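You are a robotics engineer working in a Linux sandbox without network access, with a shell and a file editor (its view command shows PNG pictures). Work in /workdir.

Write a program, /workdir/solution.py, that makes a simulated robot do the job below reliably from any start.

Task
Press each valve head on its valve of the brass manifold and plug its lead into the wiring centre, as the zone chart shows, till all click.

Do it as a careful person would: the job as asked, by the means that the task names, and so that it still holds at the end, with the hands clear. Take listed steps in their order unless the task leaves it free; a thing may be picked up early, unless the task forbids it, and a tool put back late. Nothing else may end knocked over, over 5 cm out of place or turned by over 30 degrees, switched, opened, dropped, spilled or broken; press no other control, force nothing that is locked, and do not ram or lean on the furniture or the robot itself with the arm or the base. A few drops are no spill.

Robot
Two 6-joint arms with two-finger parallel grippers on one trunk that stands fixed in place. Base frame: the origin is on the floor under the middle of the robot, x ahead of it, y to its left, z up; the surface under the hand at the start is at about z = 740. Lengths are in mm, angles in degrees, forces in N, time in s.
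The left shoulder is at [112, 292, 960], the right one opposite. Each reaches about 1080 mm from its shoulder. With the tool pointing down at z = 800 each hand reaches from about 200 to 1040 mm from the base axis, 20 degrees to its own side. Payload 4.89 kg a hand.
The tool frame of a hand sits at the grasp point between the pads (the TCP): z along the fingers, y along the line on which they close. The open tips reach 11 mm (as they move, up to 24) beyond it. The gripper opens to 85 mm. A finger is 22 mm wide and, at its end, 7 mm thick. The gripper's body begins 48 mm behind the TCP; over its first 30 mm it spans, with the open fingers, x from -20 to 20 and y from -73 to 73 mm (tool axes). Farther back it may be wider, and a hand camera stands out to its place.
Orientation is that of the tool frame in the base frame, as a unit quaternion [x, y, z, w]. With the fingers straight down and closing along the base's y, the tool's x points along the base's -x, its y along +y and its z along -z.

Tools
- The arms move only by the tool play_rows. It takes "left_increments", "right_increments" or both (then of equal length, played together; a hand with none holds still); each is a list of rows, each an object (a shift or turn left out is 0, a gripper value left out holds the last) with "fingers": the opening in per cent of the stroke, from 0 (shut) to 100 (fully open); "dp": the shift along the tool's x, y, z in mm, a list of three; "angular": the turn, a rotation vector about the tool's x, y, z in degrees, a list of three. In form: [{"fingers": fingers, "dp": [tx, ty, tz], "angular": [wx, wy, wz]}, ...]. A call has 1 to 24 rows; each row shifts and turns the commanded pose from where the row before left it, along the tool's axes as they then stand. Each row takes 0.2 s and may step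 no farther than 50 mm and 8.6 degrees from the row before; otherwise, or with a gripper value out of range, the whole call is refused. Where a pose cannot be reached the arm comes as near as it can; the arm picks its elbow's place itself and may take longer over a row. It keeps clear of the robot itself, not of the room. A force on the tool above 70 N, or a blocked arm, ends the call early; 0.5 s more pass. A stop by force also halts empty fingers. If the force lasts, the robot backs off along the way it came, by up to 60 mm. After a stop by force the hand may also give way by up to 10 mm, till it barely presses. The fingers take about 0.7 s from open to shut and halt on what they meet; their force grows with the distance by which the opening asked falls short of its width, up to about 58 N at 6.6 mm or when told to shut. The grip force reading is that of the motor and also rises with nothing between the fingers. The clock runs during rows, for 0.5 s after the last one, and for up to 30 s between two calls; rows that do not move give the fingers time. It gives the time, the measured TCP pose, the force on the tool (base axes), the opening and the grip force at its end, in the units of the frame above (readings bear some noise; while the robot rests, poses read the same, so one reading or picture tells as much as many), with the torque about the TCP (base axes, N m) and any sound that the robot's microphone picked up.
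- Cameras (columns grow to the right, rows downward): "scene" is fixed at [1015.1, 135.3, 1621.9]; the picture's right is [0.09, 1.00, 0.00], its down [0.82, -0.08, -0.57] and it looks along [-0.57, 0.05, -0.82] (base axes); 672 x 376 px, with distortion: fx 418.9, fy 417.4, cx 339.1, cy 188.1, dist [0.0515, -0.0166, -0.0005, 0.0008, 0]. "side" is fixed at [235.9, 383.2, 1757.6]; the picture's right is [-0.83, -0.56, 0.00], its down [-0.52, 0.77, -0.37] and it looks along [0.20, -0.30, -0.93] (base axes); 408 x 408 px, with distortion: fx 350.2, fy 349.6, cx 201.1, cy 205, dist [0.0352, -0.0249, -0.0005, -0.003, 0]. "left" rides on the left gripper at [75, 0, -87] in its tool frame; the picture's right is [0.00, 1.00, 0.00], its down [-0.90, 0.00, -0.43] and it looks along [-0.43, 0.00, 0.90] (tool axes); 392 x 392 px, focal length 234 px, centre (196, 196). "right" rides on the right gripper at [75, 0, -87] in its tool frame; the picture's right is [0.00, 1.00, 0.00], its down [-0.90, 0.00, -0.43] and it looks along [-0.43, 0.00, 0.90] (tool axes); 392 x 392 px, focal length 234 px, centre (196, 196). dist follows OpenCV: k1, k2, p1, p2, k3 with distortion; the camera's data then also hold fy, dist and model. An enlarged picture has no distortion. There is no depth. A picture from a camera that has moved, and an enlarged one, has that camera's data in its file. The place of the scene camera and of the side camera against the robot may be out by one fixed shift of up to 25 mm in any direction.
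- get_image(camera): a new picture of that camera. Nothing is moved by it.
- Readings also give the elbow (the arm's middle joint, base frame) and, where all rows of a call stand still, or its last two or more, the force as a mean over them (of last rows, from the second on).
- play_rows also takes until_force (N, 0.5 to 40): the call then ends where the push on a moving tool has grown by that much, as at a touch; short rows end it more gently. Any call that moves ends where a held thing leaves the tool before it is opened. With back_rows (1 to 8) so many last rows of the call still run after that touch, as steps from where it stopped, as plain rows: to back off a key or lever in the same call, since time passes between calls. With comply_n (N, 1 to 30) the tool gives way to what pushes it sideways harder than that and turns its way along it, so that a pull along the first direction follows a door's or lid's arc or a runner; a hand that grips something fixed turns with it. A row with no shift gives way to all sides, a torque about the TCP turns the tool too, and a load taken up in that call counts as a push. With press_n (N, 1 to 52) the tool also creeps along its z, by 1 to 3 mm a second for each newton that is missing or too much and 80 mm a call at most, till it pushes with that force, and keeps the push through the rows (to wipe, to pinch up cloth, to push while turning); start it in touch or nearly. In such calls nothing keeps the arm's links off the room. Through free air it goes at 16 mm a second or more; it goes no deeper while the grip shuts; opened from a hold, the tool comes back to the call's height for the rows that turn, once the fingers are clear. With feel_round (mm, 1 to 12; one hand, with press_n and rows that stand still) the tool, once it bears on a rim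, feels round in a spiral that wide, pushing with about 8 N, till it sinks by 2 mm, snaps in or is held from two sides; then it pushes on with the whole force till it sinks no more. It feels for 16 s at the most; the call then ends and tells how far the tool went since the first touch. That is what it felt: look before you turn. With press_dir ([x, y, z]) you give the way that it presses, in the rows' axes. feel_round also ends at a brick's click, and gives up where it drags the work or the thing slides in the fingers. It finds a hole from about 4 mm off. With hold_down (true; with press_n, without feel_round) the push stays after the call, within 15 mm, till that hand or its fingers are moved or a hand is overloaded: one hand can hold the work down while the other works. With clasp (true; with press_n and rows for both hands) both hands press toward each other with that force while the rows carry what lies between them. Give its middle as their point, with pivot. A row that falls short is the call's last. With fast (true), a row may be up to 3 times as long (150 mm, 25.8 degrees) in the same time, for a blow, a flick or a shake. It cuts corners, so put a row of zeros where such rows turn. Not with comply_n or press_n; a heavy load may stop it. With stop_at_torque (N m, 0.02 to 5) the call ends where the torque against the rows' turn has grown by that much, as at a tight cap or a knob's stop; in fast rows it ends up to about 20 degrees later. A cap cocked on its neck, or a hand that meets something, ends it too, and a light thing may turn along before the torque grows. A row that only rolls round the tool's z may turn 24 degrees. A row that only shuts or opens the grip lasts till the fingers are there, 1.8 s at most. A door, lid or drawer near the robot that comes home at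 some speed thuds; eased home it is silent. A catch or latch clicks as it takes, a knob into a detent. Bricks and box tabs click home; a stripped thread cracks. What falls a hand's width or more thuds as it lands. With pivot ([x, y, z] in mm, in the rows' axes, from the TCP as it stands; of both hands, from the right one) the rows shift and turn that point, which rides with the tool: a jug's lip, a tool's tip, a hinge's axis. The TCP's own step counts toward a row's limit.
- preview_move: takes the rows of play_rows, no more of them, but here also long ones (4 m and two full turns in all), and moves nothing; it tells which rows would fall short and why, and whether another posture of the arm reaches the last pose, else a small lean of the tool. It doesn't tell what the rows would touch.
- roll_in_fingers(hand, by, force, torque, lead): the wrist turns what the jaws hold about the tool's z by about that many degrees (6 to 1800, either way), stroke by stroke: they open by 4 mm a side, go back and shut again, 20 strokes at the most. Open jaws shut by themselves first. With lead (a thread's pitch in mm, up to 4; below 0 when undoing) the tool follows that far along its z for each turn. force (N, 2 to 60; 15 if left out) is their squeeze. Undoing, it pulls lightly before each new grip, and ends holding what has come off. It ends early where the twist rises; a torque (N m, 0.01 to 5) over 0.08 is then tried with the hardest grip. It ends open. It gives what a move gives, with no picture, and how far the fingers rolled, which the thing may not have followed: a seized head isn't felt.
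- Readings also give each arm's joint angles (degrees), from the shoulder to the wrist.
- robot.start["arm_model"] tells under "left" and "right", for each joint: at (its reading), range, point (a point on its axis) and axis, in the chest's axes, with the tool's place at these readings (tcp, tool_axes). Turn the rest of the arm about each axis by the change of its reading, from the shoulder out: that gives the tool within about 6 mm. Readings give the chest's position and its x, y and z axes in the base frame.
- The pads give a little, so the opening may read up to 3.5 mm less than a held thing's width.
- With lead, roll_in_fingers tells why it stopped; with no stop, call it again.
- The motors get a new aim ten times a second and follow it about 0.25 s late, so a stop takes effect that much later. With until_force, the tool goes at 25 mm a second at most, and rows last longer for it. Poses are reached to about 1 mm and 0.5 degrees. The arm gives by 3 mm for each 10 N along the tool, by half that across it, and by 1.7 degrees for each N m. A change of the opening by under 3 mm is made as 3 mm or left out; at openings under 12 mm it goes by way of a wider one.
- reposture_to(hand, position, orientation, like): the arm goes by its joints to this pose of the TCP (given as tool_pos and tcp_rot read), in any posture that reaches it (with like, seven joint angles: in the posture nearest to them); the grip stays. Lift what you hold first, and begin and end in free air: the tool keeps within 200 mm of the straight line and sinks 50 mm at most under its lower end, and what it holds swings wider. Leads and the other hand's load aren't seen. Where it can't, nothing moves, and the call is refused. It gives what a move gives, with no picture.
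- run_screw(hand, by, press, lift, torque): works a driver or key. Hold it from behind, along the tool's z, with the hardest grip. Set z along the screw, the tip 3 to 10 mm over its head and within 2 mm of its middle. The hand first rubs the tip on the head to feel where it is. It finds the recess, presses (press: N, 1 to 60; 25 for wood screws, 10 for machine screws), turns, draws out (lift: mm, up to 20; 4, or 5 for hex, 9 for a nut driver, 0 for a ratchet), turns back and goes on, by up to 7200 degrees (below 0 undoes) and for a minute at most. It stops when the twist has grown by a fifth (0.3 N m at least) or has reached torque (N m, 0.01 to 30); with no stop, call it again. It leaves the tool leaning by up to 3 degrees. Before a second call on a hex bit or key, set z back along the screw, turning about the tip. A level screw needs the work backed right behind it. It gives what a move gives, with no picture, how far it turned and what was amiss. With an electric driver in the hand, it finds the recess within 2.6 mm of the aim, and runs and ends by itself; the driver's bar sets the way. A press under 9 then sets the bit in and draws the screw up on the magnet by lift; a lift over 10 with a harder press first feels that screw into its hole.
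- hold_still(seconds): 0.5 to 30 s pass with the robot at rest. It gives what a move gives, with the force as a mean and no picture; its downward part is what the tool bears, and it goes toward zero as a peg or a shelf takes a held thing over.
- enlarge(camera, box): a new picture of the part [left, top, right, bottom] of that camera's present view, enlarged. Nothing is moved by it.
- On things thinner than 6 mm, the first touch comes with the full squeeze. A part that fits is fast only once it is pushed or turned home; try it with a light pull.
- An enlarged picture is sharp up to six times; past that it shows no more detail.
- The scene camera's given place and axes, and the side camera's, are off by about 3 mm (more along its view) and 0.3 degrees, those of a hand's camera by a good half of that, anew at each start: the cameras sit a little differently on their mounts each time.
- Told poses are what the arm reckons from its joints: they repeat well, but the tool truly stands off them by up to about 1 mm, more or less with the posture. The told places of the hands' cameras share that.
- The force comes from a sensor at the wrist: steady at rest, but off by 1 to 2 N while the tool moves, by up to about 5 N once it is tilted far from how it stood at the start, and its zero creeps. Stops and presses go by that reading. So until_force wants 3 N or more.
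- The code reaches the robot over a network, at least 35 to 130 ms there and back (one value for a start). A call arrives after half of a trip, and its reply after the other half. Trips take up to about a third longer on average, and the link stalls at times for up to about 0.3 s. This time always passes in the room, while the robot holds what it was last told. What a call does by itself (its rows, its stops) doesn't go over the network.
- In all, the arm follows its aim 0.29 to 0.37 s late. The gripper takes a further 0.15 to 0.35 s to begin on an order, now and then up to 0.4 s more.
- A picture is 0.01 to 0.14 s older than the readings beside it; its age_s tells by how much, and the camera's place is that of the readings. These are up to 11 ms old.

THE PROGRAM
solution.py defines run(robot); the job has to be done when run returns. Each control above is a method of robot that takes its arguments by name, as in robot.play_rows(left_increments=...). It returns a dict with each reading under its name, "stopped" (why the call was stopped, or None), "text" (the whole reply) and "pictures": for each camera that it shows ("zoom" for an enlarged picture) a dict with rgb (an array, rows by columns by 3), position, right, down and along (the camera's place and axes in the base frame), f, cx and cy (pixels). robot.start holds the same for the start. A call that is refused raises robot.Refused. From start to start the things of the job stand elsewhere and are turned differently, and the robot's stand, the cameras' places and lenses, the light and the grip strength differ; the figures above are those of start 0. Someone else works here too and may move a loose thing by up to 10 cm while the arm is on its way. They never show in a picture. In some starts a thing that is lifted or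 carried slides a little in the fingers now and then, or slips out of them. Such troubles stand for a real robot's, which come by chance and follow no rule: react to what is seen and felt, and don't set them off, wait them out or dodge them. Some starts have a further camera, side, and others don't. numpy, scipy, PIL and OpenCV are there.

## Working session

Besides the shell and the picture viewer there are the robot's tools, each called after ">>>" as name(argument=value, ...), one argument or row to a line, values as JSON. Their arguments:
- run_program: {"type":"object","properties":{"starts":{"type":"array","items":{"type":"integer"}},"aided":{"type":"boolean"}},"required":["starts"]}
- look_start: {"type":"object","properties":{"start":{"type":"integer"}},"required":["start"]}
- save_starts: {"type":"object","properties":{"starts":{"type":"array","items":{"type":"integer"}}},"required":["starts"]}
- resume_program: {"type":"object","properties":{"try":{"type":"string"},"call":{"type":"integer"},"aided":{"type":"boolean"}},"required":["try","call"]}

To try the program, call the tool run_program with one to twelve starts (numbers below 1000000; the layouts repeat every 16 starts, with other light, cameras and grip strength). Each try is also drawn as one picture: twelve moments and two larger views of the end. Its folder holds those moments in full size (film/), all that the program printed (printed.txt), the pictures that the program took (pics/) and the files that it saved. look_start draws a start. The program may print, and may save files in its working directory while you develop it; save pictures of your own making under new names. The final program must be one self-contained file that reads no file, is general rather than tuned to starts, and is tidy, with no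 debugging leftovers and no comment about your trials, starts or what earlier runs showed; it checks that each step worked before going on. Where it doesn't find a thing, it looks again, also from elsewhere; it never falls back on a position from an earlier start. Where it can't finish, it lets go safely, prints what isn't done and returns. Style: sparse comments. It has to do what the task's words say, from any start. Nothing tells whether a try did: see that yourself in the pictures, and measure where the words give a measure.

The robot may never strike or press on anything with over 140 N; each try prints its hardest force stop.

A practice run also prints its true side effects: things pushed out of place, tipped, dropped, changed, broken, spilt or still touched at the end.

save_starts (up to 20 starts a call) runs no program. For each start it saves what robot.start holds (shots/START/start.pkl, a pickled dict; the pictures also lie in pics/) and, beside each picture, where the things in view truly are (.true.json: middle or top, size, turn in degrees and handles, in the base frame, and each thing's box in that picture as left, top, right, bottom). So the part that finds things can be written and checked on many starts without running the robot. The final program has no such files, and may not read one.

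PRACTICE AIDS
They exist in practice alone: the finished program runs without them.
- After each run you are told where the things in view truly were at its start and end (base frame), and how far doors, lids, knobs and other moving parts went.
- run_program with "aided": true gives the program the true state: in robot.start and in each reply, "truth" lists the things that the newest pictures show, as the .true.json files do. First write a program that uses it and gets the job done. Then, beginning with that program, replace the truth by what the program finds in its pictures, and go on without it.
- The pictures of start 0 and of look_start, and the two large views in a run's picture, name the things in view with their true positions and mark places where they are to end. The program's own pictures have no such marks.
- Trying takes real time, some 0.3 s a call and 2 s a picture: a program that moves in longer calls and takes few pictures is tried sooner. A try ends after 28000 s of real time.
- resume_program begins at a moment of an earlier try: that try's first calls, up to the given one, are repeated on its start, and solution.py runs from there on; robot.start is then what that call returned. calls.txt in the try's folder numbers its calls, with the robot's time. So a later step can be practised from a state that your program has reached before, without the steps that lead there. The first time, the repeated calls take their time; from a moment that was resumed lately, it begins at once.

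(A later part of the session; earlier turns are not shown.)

```bash
cd /workdir; cat src/a_core.py
```

```text
"""Presses the valve heads onto the manifold and plugs their leads into the wiring centre, as the chart shows."""
import itertools
from collections import Counter, namedtuple

import cv2
import numpy as np
from scipy.optimize import least_squares
from scipy.sparse.csgraph import dijkstra
from scipy.spatial import cKDTree
from scipy.spatial.transform import Rotation

X, Y, Z = np.eye(3)
TABLE = 740.0
COLOURS = ('green', 'red', 'blue', 'yellow')

HEAD_RADIUS, HEAD_LENGTH, CAP_RADIUS, CAP_LENGTH, STUB_LEVEL = 21.3, 52.0, 18.1, 14.0, -18.0
PLUG_WIDTH, PLUG_LENGTH, PIN_LENGTH, LEAD_WIDTH = 16.0, 28.0, 10.0, 4.4
VALVE_RADIUS, VALVE_PITCH, VALVE_TOP, VALVE_SEAT = 15.0, 62.0, TABLE + 97, TABLE + 90
SOCKET_PITCH, SOCKET_HEIGHT, BOX_TOP, BOARD_TOP = 50.0, TABLE + 44.4, TABLE + 80, TABLE + 18

STROKE = 85.0
CAMERA_PLACE = np.array([75.0, 0.0, -87.0])
CAMERA_AXES = np.array([[0.0, -0.9026, -0.4305], [1.0, 0.0, 0.0], [0.0, -0.4305, 0.9026]])
TRAVEL_HEIGHT = TABLE + 195
HOVER, RELEASE = 60.0, 16.0
SEARCH_HALF = 230, 500
VIEWPOINTS = (0, 0, 0), (40, 45, 30), (-30, -45, 10), (70, 0, 70)


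class Setback(Exception):
    """A step did not work and has to be planned afresh."""


# ---------------------------------------------------------------- geometry

def unit(v):
    v = np.asarray(v, float)
    return v / np.linalg.norm(v, axis=-1, keepdims=True)


def cross(a, b):
    return np.array([a[1] * b[2] - a[2] * b[1], a[2] * b[0] - a[0] * b[2], a[0] * b[1] - a[1] * b[0]])


def frame(z, x):
    z = unit(z)
    x = unit(x - z * (x @ z))
    return np.column_stack([x, cross(z, x), z])


def turn(axis, degrees):
    return Rotation.from_rotvec(unit(axis) * degrees, degrees=True).as_matrix()


def heading(degrees):
    return np.array([np.cos(np.radians(degrees)), np.sin(np.radians(degrees)), 0.0])


def bearing(v):
    return np.degrees(np.arctan2(v[1], v[0]))


def wrap(degrees):
    return (degrees + 180.0) % 360.0 - 180.0


def angle_about(axis, a, b):
    return np.degrees(np.arctan2(axis @ cross(a, b), a @ b))


def angle_between(R0, R1):
    return np.degrees(np.arccos(np.clip((np.trace(R0.T @ R1) - 1) / 2, -1, 1)))


def ramp(value, low, high):
    return np.clip((value - low) / (high - low), 0, 1)


def at_height(p, z):
    return np.array([p[0], p[1], z])


def tool_axes(yaw=0.0, lean=0.0):
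    """Fingers down and leaning toward the heading yaw, with the camera behind them."""
    return turn(Z, yaw) @ turn(Y, -lean) @ np.diag([-1.0, 1.0, -1.0])


def looking_at(target, back, up, aside=0.0, yaw=0.0, lean=0.0):
    """The tool pose that puts the hand camera back from a target and above it."""
    R = tool_axes(yaw, lean)
    return target + turn(Z, yaw) @ [-back, aside, up] - R @ CAMERA_PLACE, R


def within(pose, thing_pose):
    """A thing's pose in the frame of a tool."""
    return pose[1].T @ (thing_pose[0] - pose[0]), pose[1].T @ thing_pose[1]


def holding(hold, thing_pose):
    """The tool pose that brings a thing, held so, to a pose."""
    R = thing_pose[1] @ hold[1].T
    return thing_pose[0] - R @ hold[0], R


def box_corners(low, high):
    return np.array(list(itertools.product(*zip(low, high))), float)


def obstacle(points, along=X, rounding=0.0):
    """An upright block about some points: its middle, axes, half sizes, corner radius and top."""
    axes = turn(Z, bearing(along))[:2, :2]
    flat = points[:, :2] @ axes
    low, high = flat.min(axis=0), flat.max(axis=0)
    return axes @ (low + high) / 2, axes, (high - low) / 2, rounding * (high - low).min() / 2, points[:, 2].max()


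def clearance(points, radii, obstacles):
    """For each set of spheres, the least gap to the obstacles."""
    least = np.full(len(points), np.inf)
    for middle, axes, half, rounding, top in obstacles:
        x, y = np.moveaxis(np.abs((points[..., :2] - middle) @ axes) - (half - rounding), -1, 0)
        flat = np.hypot(np.maximum(x, 0), np.maximum(y, 0)) + np.minimum(np.maximum(x, y), 0) - rounding
        over = points[..., 2] - top
        gaps = np.hypot(np.maximum(flat, 0), np.maximum(over, 0)) + np.minimum(np.maximum(flat, over), 0)
        least = np.minimum(least, (gaps - radii).min(axis=1))
    return least


# ---------------------------------------------------------------- arms

class Chain:
    """Closed-form inverse kinematics of an arm, in the posture that it starts in."""

    def __init__(self, model, chest, axes):
        used = [i for i, axis in enumerate(model['axis']) if np.any(axis)]
        points = chest + np.array(model['point'])[used] @ axes
        spins = np.array(model['axis'])[used] @ axes
        tcp, R = chest + model['tcp'] @ axes, (model['tool_axes'] @ axes).T
        side, offsets = spins[1], (points - points[0]) @ spins[1]
        flat = points - np.outer(offsets, side)
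        self.base = flat[1]
        self.upper, self.fore = np.linalg.norm(flat[2] - flat[1]), np.linalg.norm(flat[3] - flat[2])
        self.fore_offset, self.wrist_offset = offsets[3], (tcp - points[0]) @ side
        self.hand = (tcp - points[4]) @ R[:, 2]
        self.wrist = np.linalg.norm(tcp - self.hand * R[:, 2] - points[4])
        self.limits = np.array(model['range'])[used]
        angles, spin_axes, _ = self._solve(tcp, R)
        self.signs = np.sign(np.sum(spins * spin_axes, axis=1))
        self.zero = np.array(model['at'])[used] - self.signs * angles

    def _solve(self, p, R):
        z = R[:, 2]
        centre = p - self.hand * z
        reach = np.hypot(*(centre - self.base)[:2])
        if reach < abs(self.wrist_offset) + 40:
            return None
        swing = bearing(centre - self.base) - np.degrees(np.arcsin(self.wrist_offset / reach))
        ahead, side = heading(swing), heading(swing + 90)
        link = unit(cross(z, side))
        knuckle = centre - self.wrist * link
        out, up = (knuckle - self.base) @ ahead, knuckle[2] - self.base[2]
        span = np.hypot(out, up)
        cosine = (span ** 2 + self.upper ** 2 - self.fore ** 2) / (2 * span * self.upper)
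        if abs(cosine) >= 1:
            return None
        rise = np.arctan2(up, out) + np.arccos(cosine)
        upper = ahead * np.cos(rise) + Z * np.sin(rise)
        fore = unit(ahead * out + Z * up - self.upper * upper)
        angles = np.array([swing, angle_about(side, Z, upper), angle_about(side, upper, fore),
                           angle_about(side, fore, link), angle_about(link, side, z), angle_about(z, link, R[:, 0])])
        elbow = self.base + self.upper * upper + self.fore_offset * side
        return angles, np.array([Z, side, side, side, link, z]), (elbow, elbow + self.fore * fore, knuckle, centre)

    def joints(self, p, R):
        """Joint angles and the places of elbow and wrist joints, or None out of reach."""
        solved = self._solve(p, R)
        if solved is None:
            return None
        middle = self.limits.mean(axis=1)
        return middle + wrap(self.zero + self.signs * solved[0] - middle), solved[2]

    def slack(self, q):
        """Degrees left to the nearest joint stop, straight elbow or straight wrist."""
        return min((q - self.limits[:, 0]).min(), (self.limits[:, 1] - q).min(), q[2] - 18, 70 - abs(q[4] - 90))

    def route(self, start, goal, step=45.0, swing=7.5):
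        """Poses along a straight line, with the wrist rolling the way that its stops allow."""
        (p0, R0), (p1, R1) = start, goal
        ends = [self.joints(*start), self.joints(*goal)]
        if ends[0] is None or ends[1] is None:
            return None
        roll0, roll1 = ends[0][0][5], ends[1][0][5]
        count = max(1, int(np.ceil(max(np.linalg.norm(p1 - p0) / step, angle_between(R0, R1) / swing))))
        while True:
            poses = [start]
            for share in np.arange(1, count) / count:
                p = p0 + share * (p1 - p0)
                R = frame(R0[:, 2] + share * (R1[:, 2] - R0[:, 2]), poses[-1][1][:, 0])
                solved = self.joints(p, R)
                if solved is None:
                    return None
                poses.append((p, R @ turn(Z, self.signs[5] * (roll0 + share * (roll1 - roll0) - solved[0][5]))))
            poses.append(goal)
            widest = max(angle_between(a[1], b[1]) for a, b in zip(poses, poses[1:]))
            if widest <= swing + 0.5:
                return poses[1:]
            if count > 150:
                return None
            count = int(count * min(widest / swing, 3)) + 1


class Arm:
    def __init__(self, link, side):
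        self.link, self.side = link, side
        self.rest = np.array([370.0, 660.0 if side == 'left' else -660.0, TABLE + 340])
        start = link.robot.start
        self.chain = Chain(start['arm_model'][side], np.array(start['chest position']), np.array(start['chest axes']))
        self.aim = self.pose
        self.camera_fix = np.zeros(6)
        self.white = np.ones(3)

    def read(self, name):
        return np.array(self.link.state[f'{self.side}_{name}'], float)

    @property
    def pose(self):
        return self.read('tool_pos'), Rotation.from_quat(self.read('tcp_rot')).as_matrix()

    @property
    def width(self):
        return float(self.read('gripper_width'))

    @property
    def force(self):
        return self.read('contact_force')

    def play(self, rows, **options):
        return self.link.play(**{self.side + '_increments': rows}, **options)

    def rows(self, poses):
        return [{'dp': (R0.T @ (p1 - p0)).tolist(), 'angular': Rotation.from_matrix(R0.T @ R1).as_rotvec(degrees=True).tolist()}
                for (p0, R0), (p1, R1) in itertools.pairwise([self.aim, *poses])]

    def follow(self, poses, opening=None, loaded=False, **options):
        """Runs through the poses; returns why the arm was stopped, or None."""
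        for first in range(0, len(poses), 24):
            leg = poses[first:first + 24]
            rows = self.rows(leg)
            if opening is not None:
                rows[0]['fingers'] = 100 * min(opening / STROKE, 1.0)
            reply = self.play(rows, **options)
            stopped = reply['stopped'] or ('out of reach' if 'out of reach' in reply['text'] else None)
            self.aim = self.pose if stopped else leg[-1]
            if stopped:
                return stopped
        if not loaded:
            # Rows add to the robot's own aim, which is not reported, so the copy here is drawn toward the reading.
            (p0, R0), (p1, R1) = self.aim, self.pose
            share = 0.35 if np.linalg.norm(p1 - p0) < 2 and angle_between(R0, R1) < 1 else 1.0
            drift = Rotation.from_matrix(R0.T @ R1).as_rotvec()
            self.aim = p0 + share * (p1 - p0), R0 @ Rotation.from_rotvec(share * drift).as_matrix()
        return None

    def path(self, goals, step=45.0, swing=7.5):
        poses = [self.aim]
        for goal in goals:
            leg = self.chain.route(poses[-1], goal, step, swing)
            if leg is None:
                raise Setback('a pose is out of reach')
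            poses += leg
        return poses

    def can_pass(self, goals):
        """Asks the robot whether the arm would get through some poses."""
        try:
            poses = self.path(goals, 200, 45)[1:]
            reply = self.link.robot.preview_move(**{self.side + '_increments': self.rows(poses[:24])})
        except (Setback, self.link.robot.Refused):
            return False
        return 'fall short' not in reply['text']

    def move(self, *goals, step=45.0, swing=7.5, **options):
        """Goes through the goals in straight lines; where the arm cannot go on, it comes back."""
        poses = self.path(goals, step, swing)
        stopped = self.follow(poses[1:], **options)
        if stopped == 'out of reach':
            p, R = self.aim
            last = np.argmin([np.linalg.norm(q - p) + 5 * angle_between(R, S) for q, S in poses])
            self.follow(self.path(poses[max(last - 1, 0)::-1])[1:])
            raise Setback('the arm fell short')
        return stopped

    def shift(self, offset, **options):
        return self.move((self.aim[0] + offset, self.aim[1]), **options)

    def reach(self, *goals, **options):
        """A move through free air that has to arrive."""
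        for _ in range(3):
            if self.move(*goals, **options):
                raise Setback('the arm was stopped on its way')
            p, R = self.pose
            miss = np.linalg.norm(p - goals[-1][0])
            if miss < 2 and angle_between(R, goals[-1][1]) < 1.2:
                return
            if miss > 25:
                break
            goals = goals[-1:]
        raise Setback('the arm fell short')

    def overhead(self, p, R):
        """The goals that lead to a pose by way of a height that clears all that is on the bench."""
        p0, R0 = self.aim
        goals = [(at_height(p0, TRAVEL_HEIGHT), R0)] if p0[2] < TRAVEL_HEIGHT - 1 else []
        above = at_height(p, max(p[2], TRAVEL_HEIGHT)), R
        direct = self.chain.route(goals[0] if goals else self.aim, above)
        if direct is None or min(self.chain.slack(self.chain.joints(*pose)[0]) for pose in direct) < 2:
            goals.append((np.array([430, (p0[1] + p[1]) / 2, TRAVEL_HEIGHT + 70]), tool_axes()))
        return goals + ([above] if p[2] < TRAVEL_HEIGHT - 1 else []) + [(p, R)]

    def travel(self, p, R, **options):
        try:
            self.reach(*self.overhead(p, R), **options)
        except Setback:
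            self.escape()
            self.reach(*self.overhead(p, R), **options)

    def escape(self):
        """Finds a way up to where the arm has room all round."""
        p, R = self.aim
        free = np.array([480, self.rest[1] / 4, TRAVEL_HEIGHT + 90]), tool_axes()
        for offset in (Z * 0, X * 40, X * 80, Y * self.rest[1] / 10, -R[:, 2] * 50, -X * 50):
            goals = [(p + offset, R), (at_height(p + offset, max(p[2], TRAVEL_HEIGHT)), R), free]
            if self.can_pass(goals):
                return self.move(*goals, step=25, until_force=25)

    @property
    def parked(self):
        return bool(np.linalg.norm(self.pose[0] - self.rest) < 20)

    def withdraw(self):
        """Backs the hand out and up, giving way to any lead that has caught on it."""
        p, R = self.aim
        clear, rest = p - R[:, 2] * HOVER, self.force
        for goal in (clear, at_height(clear, max(clear[2], TRAVEL_HEIGHT))):
            for _ in range(3):
                if not self.move((goal, R), step=20, until_force=7):
                    break
                pull = (self.force - rest) * [1, 1, 0]
                if np.linalg.norm(pull) > 2.5:
                    self.shift(unit(pull) * 25, step=10, until_force=7)
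                    goal = goal + unit(pull) * 25

    def park(self):
        if not self.parked:
            self.travel(self.rest, tool_axes())

    def grip(self, opening):
        self.play([{'fingers': 100 * min(opening / STROKE, 1.0)}])

    def look(self, target=None, span=None):
        """A picture from the hand camera: the whole view, or span mm of it about the target."""
        robot = self.link.robot
        if span is None:
            return View(robot.get_image(camera=self.side)['pictures'][self.side], self)
        p, R = self.pose
        x, y, depth = (R @ CAMERA_AXES).T @ (target - p - R @ CAMERA_PLACE)
        half = float(np.clip(117 * span / depth, 33, 196))
        u, v = np.clip(196 + 234 * np.array([x, y]) / depth, half, 392 - half)
        box = [int(round(edge)) for edge in (u - half, v - half, u + half, v + half)]
        return View(robot.enlarge(camera=self.side, box=box)['pictures']['zoom'], self)

    def peer(self, target, *viewpoint, span=None, **options):
        self.travel(*looking_at(target, *viewpoint, **options), opening=STROKE)
        self.play([{}])
        return self.look(target, span)


class Link:
    """The robot with its arms, its latest readings and the sounds heard so far."""

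    def __init__(self, robot):
        self.robot, self.state, self.sounds = robot, robot.start, []
        self.left, self.right = self.arms = Arm(self, 'left'), Arm(self, 'right')

    def use(self, arm):
        """One arm works at a time, with the other one parked."""
        (self.right if arm is self.left else self.left).park()
        return arm

    def on_side(self, spot):
        return self.left if spot[1] > 0 else self.right

    def scan(self, spots, *viewpoint, **options):
        """Looks at each spot with the arm on its side, beginning with the arm that is out."""
        sweep = sorted(spots, key=lambda spot: spot[1], reverse=self.right.parked)
        return [self.use(self.on_side(spot)).peer(spot, *viewpoint, **options) for spot in sweep]

    def heard(self, since, *words):
        return any(word in sound for sound in self.sounds[since:] for word in words)

    def play(self, **arguments):
        self.state = self.robot.play_rows(**arguments)
        if self.state.get('heard'):
            self.sounds.append(str(self.state['heard']))
        return self.state
```

```bash
cd /workdir; cat src/d_things.py; cat dev/hook2.py; cat dev/show.py dev/ed.py
```

```text
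# ---------------------------------------------------------------- heads, plugs and leads

def stub_shape(step):
    """The sleeve and the first stretch of lead where they leave a head, along the head's x."""
    along_z = (lathe('white', (4, HEAD_RADIUS + 1), (4, HEAD_RADIUS + 9), step, 0.5)
               + lathe('own', (2.2, HEAD_RADIUS + 10), (2.2, HEAD_RADIUS + 17), step))
    R = turn(Y, 90)
    return Shape(step, [(label, points @ R.T + Z * STUB_LEVEL, normals @ R.T, areas)
                        for label, points, normals, areas in along_z])


def cup_shape(step):
    """A head that stands on its cap, of which hardly any colour shows."""
    low, high = -HEAD_LENGTH / 2, HEAD_LENGTH / 2
    return Shape(step, lathe('white', (0, low), (HEAD_RADIUS, low), step),
                 lathe('white', (HEAD_RADIUS, low), (HEAD_RADIUS, high - CAP_LENGTH), step),
                 lathe('not white', (HEAD_RADIUS + 6, high), (HEAD_RADIUS + 14, high), step, 0.6))


def drum(radius, low, high):
    return np.array([radius * heading(angle) + Z * z for angle in range(0, 360, 20) for z in (low, high)])


class Thing:
    """A head (z toward its cap, x toward its lead) or a plug (z toward its pin) where it was seen.

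    With a match of 0 its place is only a guess.
    """

    def __init__(self, kind, colour, p, R, match=1.0):
        self.kind, self.colour, self.p, self.R, self.match = kind, colour, p, R, match

    @property
    def name(self):
        return f'{self.colour} {self.kind}'

    @property
    def axis(self):
        return self.R[:, 2]

    def placed(self, points):
        return self.p + points @ self.R.T

    def hull(self, margin=0.0):
        if self.kind == 'head':
            return self.placed(drum(HEAD_RADIUS + margin, -HEAD_LENGTH / 2 - margin, HEAD_LENGTH / 2 + margin))
        half = np.array([PLUG_WIDTH, PLUG_WIDTH, PLUG_LENGTH]) / 2 + margin
        return self.placed(box_corners(-half, half))

    def stub(self):
        return self.placed(np.mgrid[HEAD_RADIUS:HEAD_RADIUS + 12:2, -4:5:4, -4:5:4].reshape(3, -1).T + Z * STUB_LEVEL)

    def obstacles(self):
        if not self.match:
            return []
        if self.kind == 'head':
            return [obstacle(self.hull(), self.axis, abs(self.axis[2])), obstacle(self.stub(), self.R[:, 0])]
        half = np.array([PLUG_WIDTH / 2, PLUG_WIDTH / 2, PLUG_LENGTH / 2 + PIN_LENGTH - 2])
        return [obstacle(self.placed(box_corners(-half, half)), self.axis)]

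    def claims(self, margin=2.0):
        if not self.match:
            return []
        if self.kind == 'plug':
            return [(self.colour, self.hull(margin))]
        cap = drum(HEAD_RADIUS + margin, HEAD_LENGTH / 2 - CAP_LENGTH - margin, HEAD_LENGTH / 2 + margin)
        return [(self.colour, self.placed(cap)), ('white', self.hull(margin))]


def colour_spots(views, colour, grid, size, claimed, count):
    """The places in a stack of level grids at which the views best agree on a patch of the colour."""
    total, weight = 0.0, 0.3
    flat = grid.reshape(-1, grid.shape[2], 3)
    for view in views:
        free = view.shades[colour] * view.clear * (1 - view.outline([part for c, part in claimed if c == colour]))
        blur = size * view.f / np.linalg.norm(view.place - grid.mean(axis=(0, 1, 2)))
        total = total + np.sqrt(view.sample(cv2.GaussianBlur(free.astype(np.float32), (0, 0), blur), flat))
        weight = weight + view.sample(view.clear, flat)
    score, points, spots = (total / np.maximum(weight, 2.3)).ravel(), grid.reshape(-1, 3), []
    while len(spots) < count and score.max() > 0.3:
        spots.append(points[np.argmax(score)])
        score[np.linalg.norm((points - spots[-1]) * [1, 1, 0.5], axis=1) < 4 * size] = 0
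    return spots


def resting_poses(kind, spot, level):
    """Ways in which a thing with its coloured part near spot can rest on a level surface."""
    lying = [frame(heading(yaw), Z) for yaw in range(0, 360, 15)]
    if kind == 'plug':
        poses, step = [(Z * PLUG_WIDTH / 2, R) for R in lying], 4.0
    else:
        poses, step = [(Z * HEAD_RADIUS - R[:, 2] * (HEAD_LENGTH - CAP_LENGTH) / 2, R) for R in lying], 6.0
        poses += [(Z * HEAD_LENGTH / 2, frame(up, X)) for up in (Z, -Z)]
    about = level_grid(spot, 2 * step, 2 * step, step * 0.99, level).reshape(-1, 1, 3)
    places = about + np.array([p for p, _ in poses])
    return places.reshape(-1, 3), np.tile([R for _, R in poses], (len(about), 1, 1))


def find_exit(views, head, near, claimed):
    """Turns a head's x to where its lead leaves it; gives the share of the views that show the lead there."""
    turns = head.R @ Rotation.from_rotvec(np.outer(range(0, 360, 5), Z), degrees=True).as_matrix()
    evidence = Evidence(views, stub_shape(1.5), head.colour, near, claimed + head.claims(1))
    head.R = turns[np.argmax(evidence.rate(np.tile(head.p, (len(turns), 1)), turns))]
    start = head.placed(box_corners((HEAD_RADIUS + 11, -1, STUB_LEVEL - 1), (HEAD_RADIUS + 13, 1, STUB_LEVEL + 2)))
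    return np.mean([view.sample(view.shades[head.colour], start[None]).max() for view in views])


def find_thing(views, kind, colour, middle, half, claimed, near=None):
    """Searches the bench about middle for a head or plug by its colour; None if it is not there."""
    size, lever = (7.0, 26.0) if kind == 'head' else (4.0, 16.0)
    grid = np.array([level_grid(middle, *half, 5.0, z) for z in TABLE + np.array([8, 22, 36, 50, 70, 90, 112, 135])])
    coarse, fine = (Evidence(views, shape, colour, near, claimed) for shape in SHAPES[kind])
    fits = []
    for spot in colour_spots(views, colour, grid, size, claimed, 4):
        for level in {TABLE, BOARD_TOP, max(BOARD_TOP, spot[2] - size * 2.5), max(TABLE, spot[2] - size * 6)}:
            places, turns = resting_poses(kind, spot, level)
            best = np.argmax(coarse.rate(places, turns))
            fits.append(coarse.climb(places[best], turns[best], [X, Y], [Z / lever], 2, 1))
    if not fits:
        return None
    p, R, _ = max(fits, key=lambda fit: fit[2])
    p, R, resting = fine.climb(p, R, [X, Y], [Z / lever], 1, 0.1)
    spins = R.T[:2] / lever if kind == 'head' else R.T / lever
    p_free, R_free, free = fine.climb(*coarse.climb(p, R, np.eye(3), spins, 2, 1)[:2], np.eye(3), spins, 1, 0.1)
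    apart = np.linalg.norm(p_free - p) > 2.5 or R[:, 2] @ R_free[:, 2] < 0.997 or angle_between(R, R_free) > 15
    if p[2] > TABLE + 30 or (apart and free > resting * (1.06 if near is None else 1.015)):
        p, R = p_free, R_free
    thing = Thing(kind, colour, p, R, min(fine.match(p, R), fine.match(p, R, ['own'])))
    if thing.match < 0.25:
        return None
    if kind == 'head':
        find_exit(views, thing, near, claimed)
    return thing


def find_upturned(views, kind, colour, middle, half, claimed, near=None):
    """Searches for a head that stands on its cap, by its white body and the colour of its lead."""
    coarse, fine = (Evidence(views, cup_shape(step), colour, near, claimed) for step in (7.0, 2.5))
    places, R = level_grid(middle, *half, 7.0, TABLE + HEAD_LENGTH / 2).reshape(-1, 3), frame(-Z, X)
    scores = coarse.rate(places, np.broadcast_to(R, (len(places), 3, 3)))
    for _ in range(3):
        p = fine.climb(places[np.argmax(scores)], R, [X, Y], [], 2, 0.1)[0]
        head = Thing(kind, colour, p, R, fine.match(p, R))
        if head.match > 0.55 and find_exit(views, head, near, claimed) > 0.2:
            return head
        scores[np.linalg.norm(places - p, axis=1) < 35] = -np.inf
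    return None


def leads_about(views, middle, claimed):
    """By colour, the places near middle at which the views agree on a lead."""
    grid = np.concatenate([level_grid(middle, 90, 90, 2.0, z) for z in np.arange(TABLE + 2, middle[2] + 70, 2.0)])
    hidden = [view.sample(np.maximum(1 - view.clear, view.outline([part for _, part in claimed])), grid, 1.0) > 0.5
              for view in views]
    found = {}
    for colour in COLOURS:
        own = [part for c, part in claimed if c == colour]
        shown = np.array([view.sample(view.shades[colour] * view.clear * (1 - view.outline(own)), grid) > 0.5 for view in views])
        found[colour] = grid[(shown | hidden).all(axis=0) & (shown.sum(axis=0) >= 2)]
    return found


def along_lead(points, start):
    """How far each point of a lead lies along it from start; gaps count the more, the wider they are."""
    tree = cKDTree(points)
    gaps = tree.sparse_distance_matrix(tree, 30).tocsr()
    gaps.data *= np.maximum(gaps.data / 8, 1)
    distance, first = tree.query(start)
    return distance + dijkstra(gaps, indices=first)


def leads_from_above(views, middle):
    """By colour, the places on the bench that leads lie on or pass over."""
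    grid = level_grid(middle, 200, 520, 3.0, TABLE + 3)
    steep = [np.linalg.norm((grid - view.place)[..., :2], axis=-1) < 270 for view in views]
    return {colour: grid[np.any([(view.sample(view.shades[colour] * view.clear, grid) > 0.4) & near
                                 for view, near in zip(views, steep)], axis=0)] for colour in COLOURS}


def cover(views, thing):
    """The share of a thing that other colours' leads hide from the steepest view."""
    view = min(views, key=lambda view: np.linalg.norm((view.place - thing.p)[:2]))
    inside = view.outline([thing.hull(-1)])
    return float((inside * sum(view.shades[c] for c in COLOURS if c != thing.colour)).sum() / max(inside.sum(), 1))

# ---- dev hooks
import pickle, traceback, time, inspect as _inspect
np.set_printoptions(precision=1, suppress=True, linewidth=200)
LOG = open('log.txt', 'w')
TR = open('trace.txt', 'w')
def log(*a):
    print(*a, file=LOG, flush=True); print('#', *a, file=TR, flush=True)
ALL, TRUE, NCALL = [], {}, [0]
class Proxy:
    def __init__(s, r): s.r, s.start, s.Refused = r, r.start, r.Refused; s.note(r.start)
    def note(s, out):
        s.fresh = {}
        for t in out.get('truth') or []:
            if 'name' in t: TRUE[t['name']] = t; s.fresh[t['name']] = t
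    def __getattr__(s, name):
        def call(**k):
            out = getattr(s.r, name)(**k); NCALL[0] += 1; s.note(out)
            if name == 'play_rows':
                side = 'left' if 'left_increments' in k else 'right'
                o = {a: b for a, b in k.items() if 'increments' not in a}
                print(NCALL[0], '%.0f' % out['t'], _inspect.stack(0)[4].function if len(_inspect.stack(0)) > 4 else '', side[0], len(k[side + '_increments']), o or '', np.array(out[side + '_tool_pos']), 'F', np.array(out[side + '_contact_force']),
                      'w', out[side + '_gripper_width'], out['stopped'] or '', out.get('heard') or '', file=TR, flush=True)
                if 'out of reach' in out['text']: log('   short @%d' % NCALL[0], [v for k, v in out.items() if 'out of reach' in k])
                if out['stopped']: log('   stop @%d' % NCALL[0], out['stopped'].replace('the force on the tool changed by as much as was asked', 'touch').split(';')[0].replace('stopped in ', '')[:70], np.array(out[side + '_contact_force']))
                if out.get('heard'): log('   heard @%d' % NCALL[0], out['heard'], np.array(out[side + '_contact_force']))
            return out
        return call
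_vi = View.__init__
def _init(s, picture, arm):
    _vi(s, picture, arm)
    s.n = len(ALL)
    ALL.append(dict(pic=picture, side=arm.side, pose=arm.pose, width=arm.width, fix=arm.camera_fix.copy(), white=arm.white.copy(), call=NCALL[0],
                    tag='/'.join(f.function for f in _inspect.stack(0)[2:7]), truth=dict(arm.link.robot.fresh)))
View.__init__ = _init
def spy(name, show=lambda a, r: r, owner=None, before=None):
    f = getattr(owner, name) if owner else globals()[name]
    def g(*a, **k):
        t = time.process_time()
        if before: log(name, '@%d v%d' % (NCALL[0], len(ALL)), before(a))
        try: r = f(*a, **k)
        except Setback as e:
            if owner is not Errand: log(name, '@%d v%d' % (NCALL[0], len(ALL)), 'SETBACK', e)
            raise
        text = show(a, r) if show else None
        if text is not None: log(name, '@%d v%d' % (NCALL[0], len(ALL)), text, '(%.1fs)' % (time.process_time() - t) if time.process_time() - t > 2 else '')
        return r
    if owner: setattr(owner, name, g)
    else: globals()[name] = g
def true_of(t): return TRUE.get(f'{t.colour} valve head' if t.kind == 'head' else f'{t.colour} zone plug')
def tilt(R): return round(float(np.degrees(np.arccos(np.clip(R[2, 2], -1, 1)))))
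def err(t, p=None):
    T = true_of(t)
    return '' if not T else 'err %s T%s/%s' % ((t.p if p is None else p) - T['centre'], T.get('tilt', 0), T.get('yaw'))
def tell(t): return 'None' if t is None else '%s %s tilt %d ax %.0f ex %.0f m %.2f %s' % (t.name, t.p, tilt(t.R), bearing(t.axis), bearing(t.R[:, 0]), t.match, err(t))
spy('__init__', lambda a, r: (a[0].manifold[0], a[0].box[0], a[0].chart[0], a[0].edge, round(bearing(a[0].manifold[1][:, 0]), 2), round(bearing(a[0].box[1][:, 0]), 2)), Bench)
for n in ('find_fixtures', 'measure_manifold', 'measure_box', 'read_assignment'): spy(n, None, Bench)
spy('survey', lambda a, r: '; '.join('%s%s %s t%d' % (k[1][0], k[0][0], t.p.round().astype(int), tilt(t.R)) + ('' if not true_of(t) or np.linalg.norm(t.p - true_of(t)['centre']) < 5 else ' !' + str(true_of(t)['centre'])) + ('' if t.match else ' GUESS') for k, t in a[0].things.items() if k not in a[0].fitted), Job)
spy('find', lambda a, r: tell(r), Job)
_in = Job.install
def _install(s, key):
    log('======== @%d v%d' % (NCALL[0], len(ALL)), *key)
    try: _in(s, key)
    except Setback as e:
        log('SETBACK @%d v%d' % (NCALL[0], len(ALL)), e); raise
Job.install = _install
spy('inspect', lambda a, r: 'fitted %d' % len(a[0].fitted), Job)
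def _plan(a):
    P = a[0].plan; g = P.goal if P.purpose == 'tow' else holding(within(P.grasp, (P.thing.p, P.thing.R)), P.goal)
    return '%s %s %s cost %.0f open %.0f tilt %d->%d goal %s' % (P.grasp[0], P.arm.side, P.purpose, P.cost, P.opening, 180 - tilt(P.grasp[1]), 180 - tilt(g[1]), P.goal[0])
spy('feasible', lambda a, r: None if r else 'NO', Planner)
spy('escape', lambda a, r: 'done', Arm)
spy('run', None, Errand, _plan)
def _sh(a, r):
    e = a[0]; return 'd %s ang %.1f c %.2f w %.1f | nominal %s | seen %s' % (r[0], r[1], r[2], e.arm.width, err(e.thing, a[1]), err(e.thing, a[1] + r[0])[:22])
spy('sight_hold', _sh, Errand)
spy('grip', lambda a, r: 'w %.1f z %.1f' % (a[0].width, a[0].pose[0][2]) if a[1] == 0 and a[0].width < 14 else None, Arm)
spy('socket_crossed', lambda a, r: 'YES' if r else None, Errand)
spy('press', lambda a, r: '%s off %s F %s' % (r, a[0].arm.pose[0] - a[1], a[0].arm.force), Errand)
_insp = Job.inspect
def _inspect2(s, once=[]):
    _insp(s)
    if len(s.fitted) == 8 and not once and abs(s.bench.manifold[0][1] - 200) < 10:
        once.append(1); s.fitted -= {('plug', 'blue'), ('head', 'red')}; log('FORCED REPRESS')
Job.inspect = _inspect2
_run = run
def run(robot):
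    try: _run(Proxy(robot))
    except Exception:
        log(traceback.format_exc()); print('EXC', traceback.format_exc()[-300:])
    log('calls', NCALL[0], 'views', len(ALL))
    for v in ALL:
        if 'persist' in v['tag'] or 'tune' in v['tag']: v['pic'] = dict(v['pic'], rgb=v['pic']['rgb'][:2, :2])
    pickle.dump(ALL, open('views.pkl', 'wb'))
# usage: show.py run cols n1 n2 ... [p]   (raw + optional paint)
exec(open('/workdir/dev/off.py').read())
a=sys.argv[1:]; pt='p' in a; a=[x for x in a if x!='p']
path=sorted(glob.glob(f'/workdir/runs/{a[0]}*/views.pkl'),key=len)[0]; cols=int(a[1]); ns=[int(x) for x in a[2:]]
V=load(path,ns); ims=[]
for n in ns:
    for im in ([raw(V[n]),paint(V[n])] if pt else [raw(V[n])]):
        cv2.putText(im,str(n),(3,14),0,.5,(255,0,255),1); ims.append(im)
while len(ims)%cols: ims.append(ims[0]*0)
cv2.imwrite('/workdir/tmp/a.png',np.vstack([np.hstack(ims[k:k+cols]) for k in range(0,len(ims),cols)]))
def edit(p,*pairs):
    s=open(p).read()
    for a,b in pairs:
        assert s.count(a)==1,(p,a[:80],s.count(a)); s=s.replace(a,b)
    open(p,'w').write(s)
def between(p,a,b):
    s=open(p).read(); i=s.index(a); return s[i:s.index(b,i)] if b else s[i:]
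A,B,C,D,E,F=('/workdir/src/'+n+'.py' for n in('a_core','b_vision','c_fixtures','d_things','e_plan','f_job')); H='/workdir/dev/hook2.py'
```

```bash
cd /workdir; ls runs | tail -14; cat runs/016_start8/log.txt | cut -c1-220 | tail -90
```

```text
015_start11
015_start3
016_start0
016_start12
016_start13
016_start14
016_start2
016_start3
016_start4
016_start5
016_start6
016_start7
016_start8
016_start9
   stop @744 row 16 (left hand): touch [1.  7.4 0.9]
   stop @747 row 8 (left hand): touch [-0.8  0.6  1.4]
SETBACK @750 v154 the green plug is held back
survey @763 v158 gp [462 130 753] t58 
======== @763 v158 plug green
find @773 v161 green plug [463.  129.7 750.4] tilt 91 ax -73 ex -160 m 0.54 err [ 0.  -1.3  0.4] T90/19.0 
run @774 v161 [457.4 127.7 771.4] left lay cost 94 open 34 tilt 16->0 goal [459.7  94.5 748. ]
sight_hold @784 v163 d [-0.7 -0.1 -0.5] ang 1.0 c 0.65 w 16.0 | nominal err [ 0.5 -0.1  0.3] T90/100.0 | seen err [-0.2 -0.2 -0.2] T 
   stop @786 row 12 (left hand): touch [-1.1  0.6  1.8]
find @798 v166 green plug [458.   86.6 750.2] tilt 86 ax -19 ex -119 m 0.76 err [ 0.  -1.4  0.2] T90/73.0 
run @799 v166 [429.4 104.3 772.3] left tow cost 129 open 18 tilt 0->0 goal [378.7  29.4 785. ]
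grip @803 v166 w 2.5 z 768.1 
survey @821 v170 gp [405  48 748] t90 
======== @821 v170 plug green
find @830 v173 green plug [404.9  47.7 750.6] tilt 90 ax -52 ex -144 m 0.71 err [-1.1 -1.3  0.6] T90/40.0 
run @831 v173 [387.8  62.7 773. ] right fit cost 115 open 34 tilt 44->42 goal [ 584.  -175.1  784.4]
   stop @838 row 12 (right hand): touch [ 1.7  6.3 -0.9]
   stop @842 row 8 (right hand): touch [-0.2 -0.2  2.4]
SETBACK @845 v174 the green plug is held back
survey @858 v178 gp [404  48 748] t90 
======== @858 v178 plug green
find @868 v181 green plug [404.   47.7 748. ] tilt 90 ax -55 ex 0 m 0.71 err [-1.  -1.3 -2. ] T90/38.0 
run @869 v181 [400.6  52.5 768.6] right lay cost 111 open 34 tilt 12->12 goal [419.7  74.5 748. ]
sight_hold @879 v183 d [-0.1 -0.  -0.1] ang 0.1 c 0.61 w 16.5 | nominal err [ 0.1 -0.6 -0.9] T90/100.0 | seen err [-0.  -0.6 -1. ] T 
   stop @881 row 12 (right hand): touch [0.  0.4 2.3]
find @895 v186 green plug [424.7  72.1 748. ] tilt 90 ax -23 ex 0 m 0.67 err [-0.3 -1.9 -2. ] T90/70.0 
run @896 v186 [410.6  78.2 772.1] left fit cost 118 open 34 tilt 30->30 goal [ 584.  -175.1  784.4]
   stop @903 row 13 (left hand): touch [1.  7.2 0. ]
   stop @907 row 8 (left hand): touch [-1.1 -0.2  1.8]
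SETBACK @910 v187 the green plug is held back
survey @923 v191 gp [424  69 751] t94 
======== @923 v191 plug green
find @933 v194 green plug [424.5  67.7 751.1] tilt 86 ax -30 ex -133 m 0.57 err [-0.5 -1.3  1.1] T90/63.0 
run @934 v194 [414.7  66.5 773.6] left lay cost 156 open 34 tilt 21->12 goal [429.7  64.5 748. ]
sight_hold @944 v196 d [-1.1  0.2 -1.2] ang 4.1 c 0.62 w 16.0 | nominal err [ 0.2 -0.8  1.5] T86/80.0 | seen err [-0.9 -0.6  0.3] T 
   stop @946 row 11 (left hand): touch [-0.6 -0.2  2.5]
find @958 v199 green plug [429.8  61.1 750.4] tilt 89 ax -20 ex -113 m 0.62 err [-0.2 -0.9  0.4] T90/71.0 
run @959 v199 [409.   97.4 766.5] left tow cost 161 open 18 tilt 0->0 goal [ 417.5 -177.8  785. ]
   stop @963 row 5 (left hand): touch [-1.1 -0.1  2.4]
grip @965 v199 w 2.0 z 764.4 
   stop @966 row 12 (left hand): touch [1.5 3.3 2.2]
survey @984 v203 gp [427 -65 754] t101 
======== @984 v203 plug green
find @993 v206 green plug [427.1 -65.1 755.4] tilt 108 ax 134 ex 61 m 0.82 err [-0.9 -1.1  0.4] T109/62.0 
run @994 v206 [446.1 -60.  776.2] right fit cost 262 open 25 tilt 43->30 goal [ 584.  -175.1  784.4]
   stop @1001 row 19 (right hand): touch [-0.5  6.4  0.4]
   stop @1004 row 8 (right hand): touch [-1.3 -1.2  1.5]
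SETBACK @1007 v207 the green plug is held back
survey @1021 v211 gp [429 -62 754] t87 
======== @1021 v211 plug green
find @1032 v214 green plug [429.3 -62.1 755.5] tilt 88 ax 122 ex 31 m 0.82 err [ 0.3 -0.1  1.5] T85/27.0 
run @1033 v214 [420.8 -30.7 780.1] right tow cost 211 open 18 tilt 0->0 goal [ 412.8 -188.1  785. ]
   stop @1036 row 5 (right hand): touch [-0.6  0.6  3. ]
grip @1038 v214 w 2.8 z 777.8 
   stop @1039 row 6 (right hand): touch [1.  1.7 0.9]
   heard @1043 thud [-0.9 -0.5  0.5]
survey @1055 v218 gp [466 -92 755] t106 
======== @1055 v218 plug green
find @1064 v221 green plug [466.7 -92.  754.1] tilt 106 ax 92 ex 31 m 0.79 err [-0.3 -1.  -1.9] T116/48.0 
run @1065 v221 [475.4 -50.6 772.3] left tow cost 239 open 18 tilt 0->0 goal [ 419.5 -220.6  785. ]
grip @1070 v221 w 2.8 z 767.7 
   stop @1071 row 7 (left hand): touch [0.7 2.4 0.9]
Traceback (most recent call last):
  File "solution.py", line 1897, in run
    try: _run(Proxy(robot))
         ~~~~^^^^^^^^^^^^^^
  File "solution.py", line 1799, in run
    job.work()
    ~~~~~~~~^^
  File "solution.py", line 1774, in work
    self.inspect()
    ~~~~~~~~~~~~^^
  File "solution.py", line 1891, in _inspect2
    _insp(s)
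    ~~~~~^^^
  File "solution.py", line 1850, in g
    try: r = f(*a, **k)
             ~^^^^^^^^^
  File "solution.py", line 1764, in inspect
    evidence = Evidence(views, SHAPES[kind][1], key[1], thing.p, self.claims(key))
                                                                 ~~~~~~~~~~~^^^^^
  File "solution.py", line 1672, in claims
    return self.bench.claims + sum((thing.claims() for key, thing in self.things.items() if key != without), [])
                               ~~~^^^^^^^^^^^^^^^^^^^^^^^^^^^^^^^^^^^^^^^^^^^^^^^^^^^^^^^^^^^^^^^^^^^^^^^^^^^^^^
  File "solution.py", line 1672, in <genexpr>
    return self.bench.claims + sum((thing.claims() for key, thing in self.things.items() if key != without), [])
                                    ^^^^^^^^^^^^
AttributeError: 'NoneType' object has no attribute 'claims'

calls 1081 views 223
```

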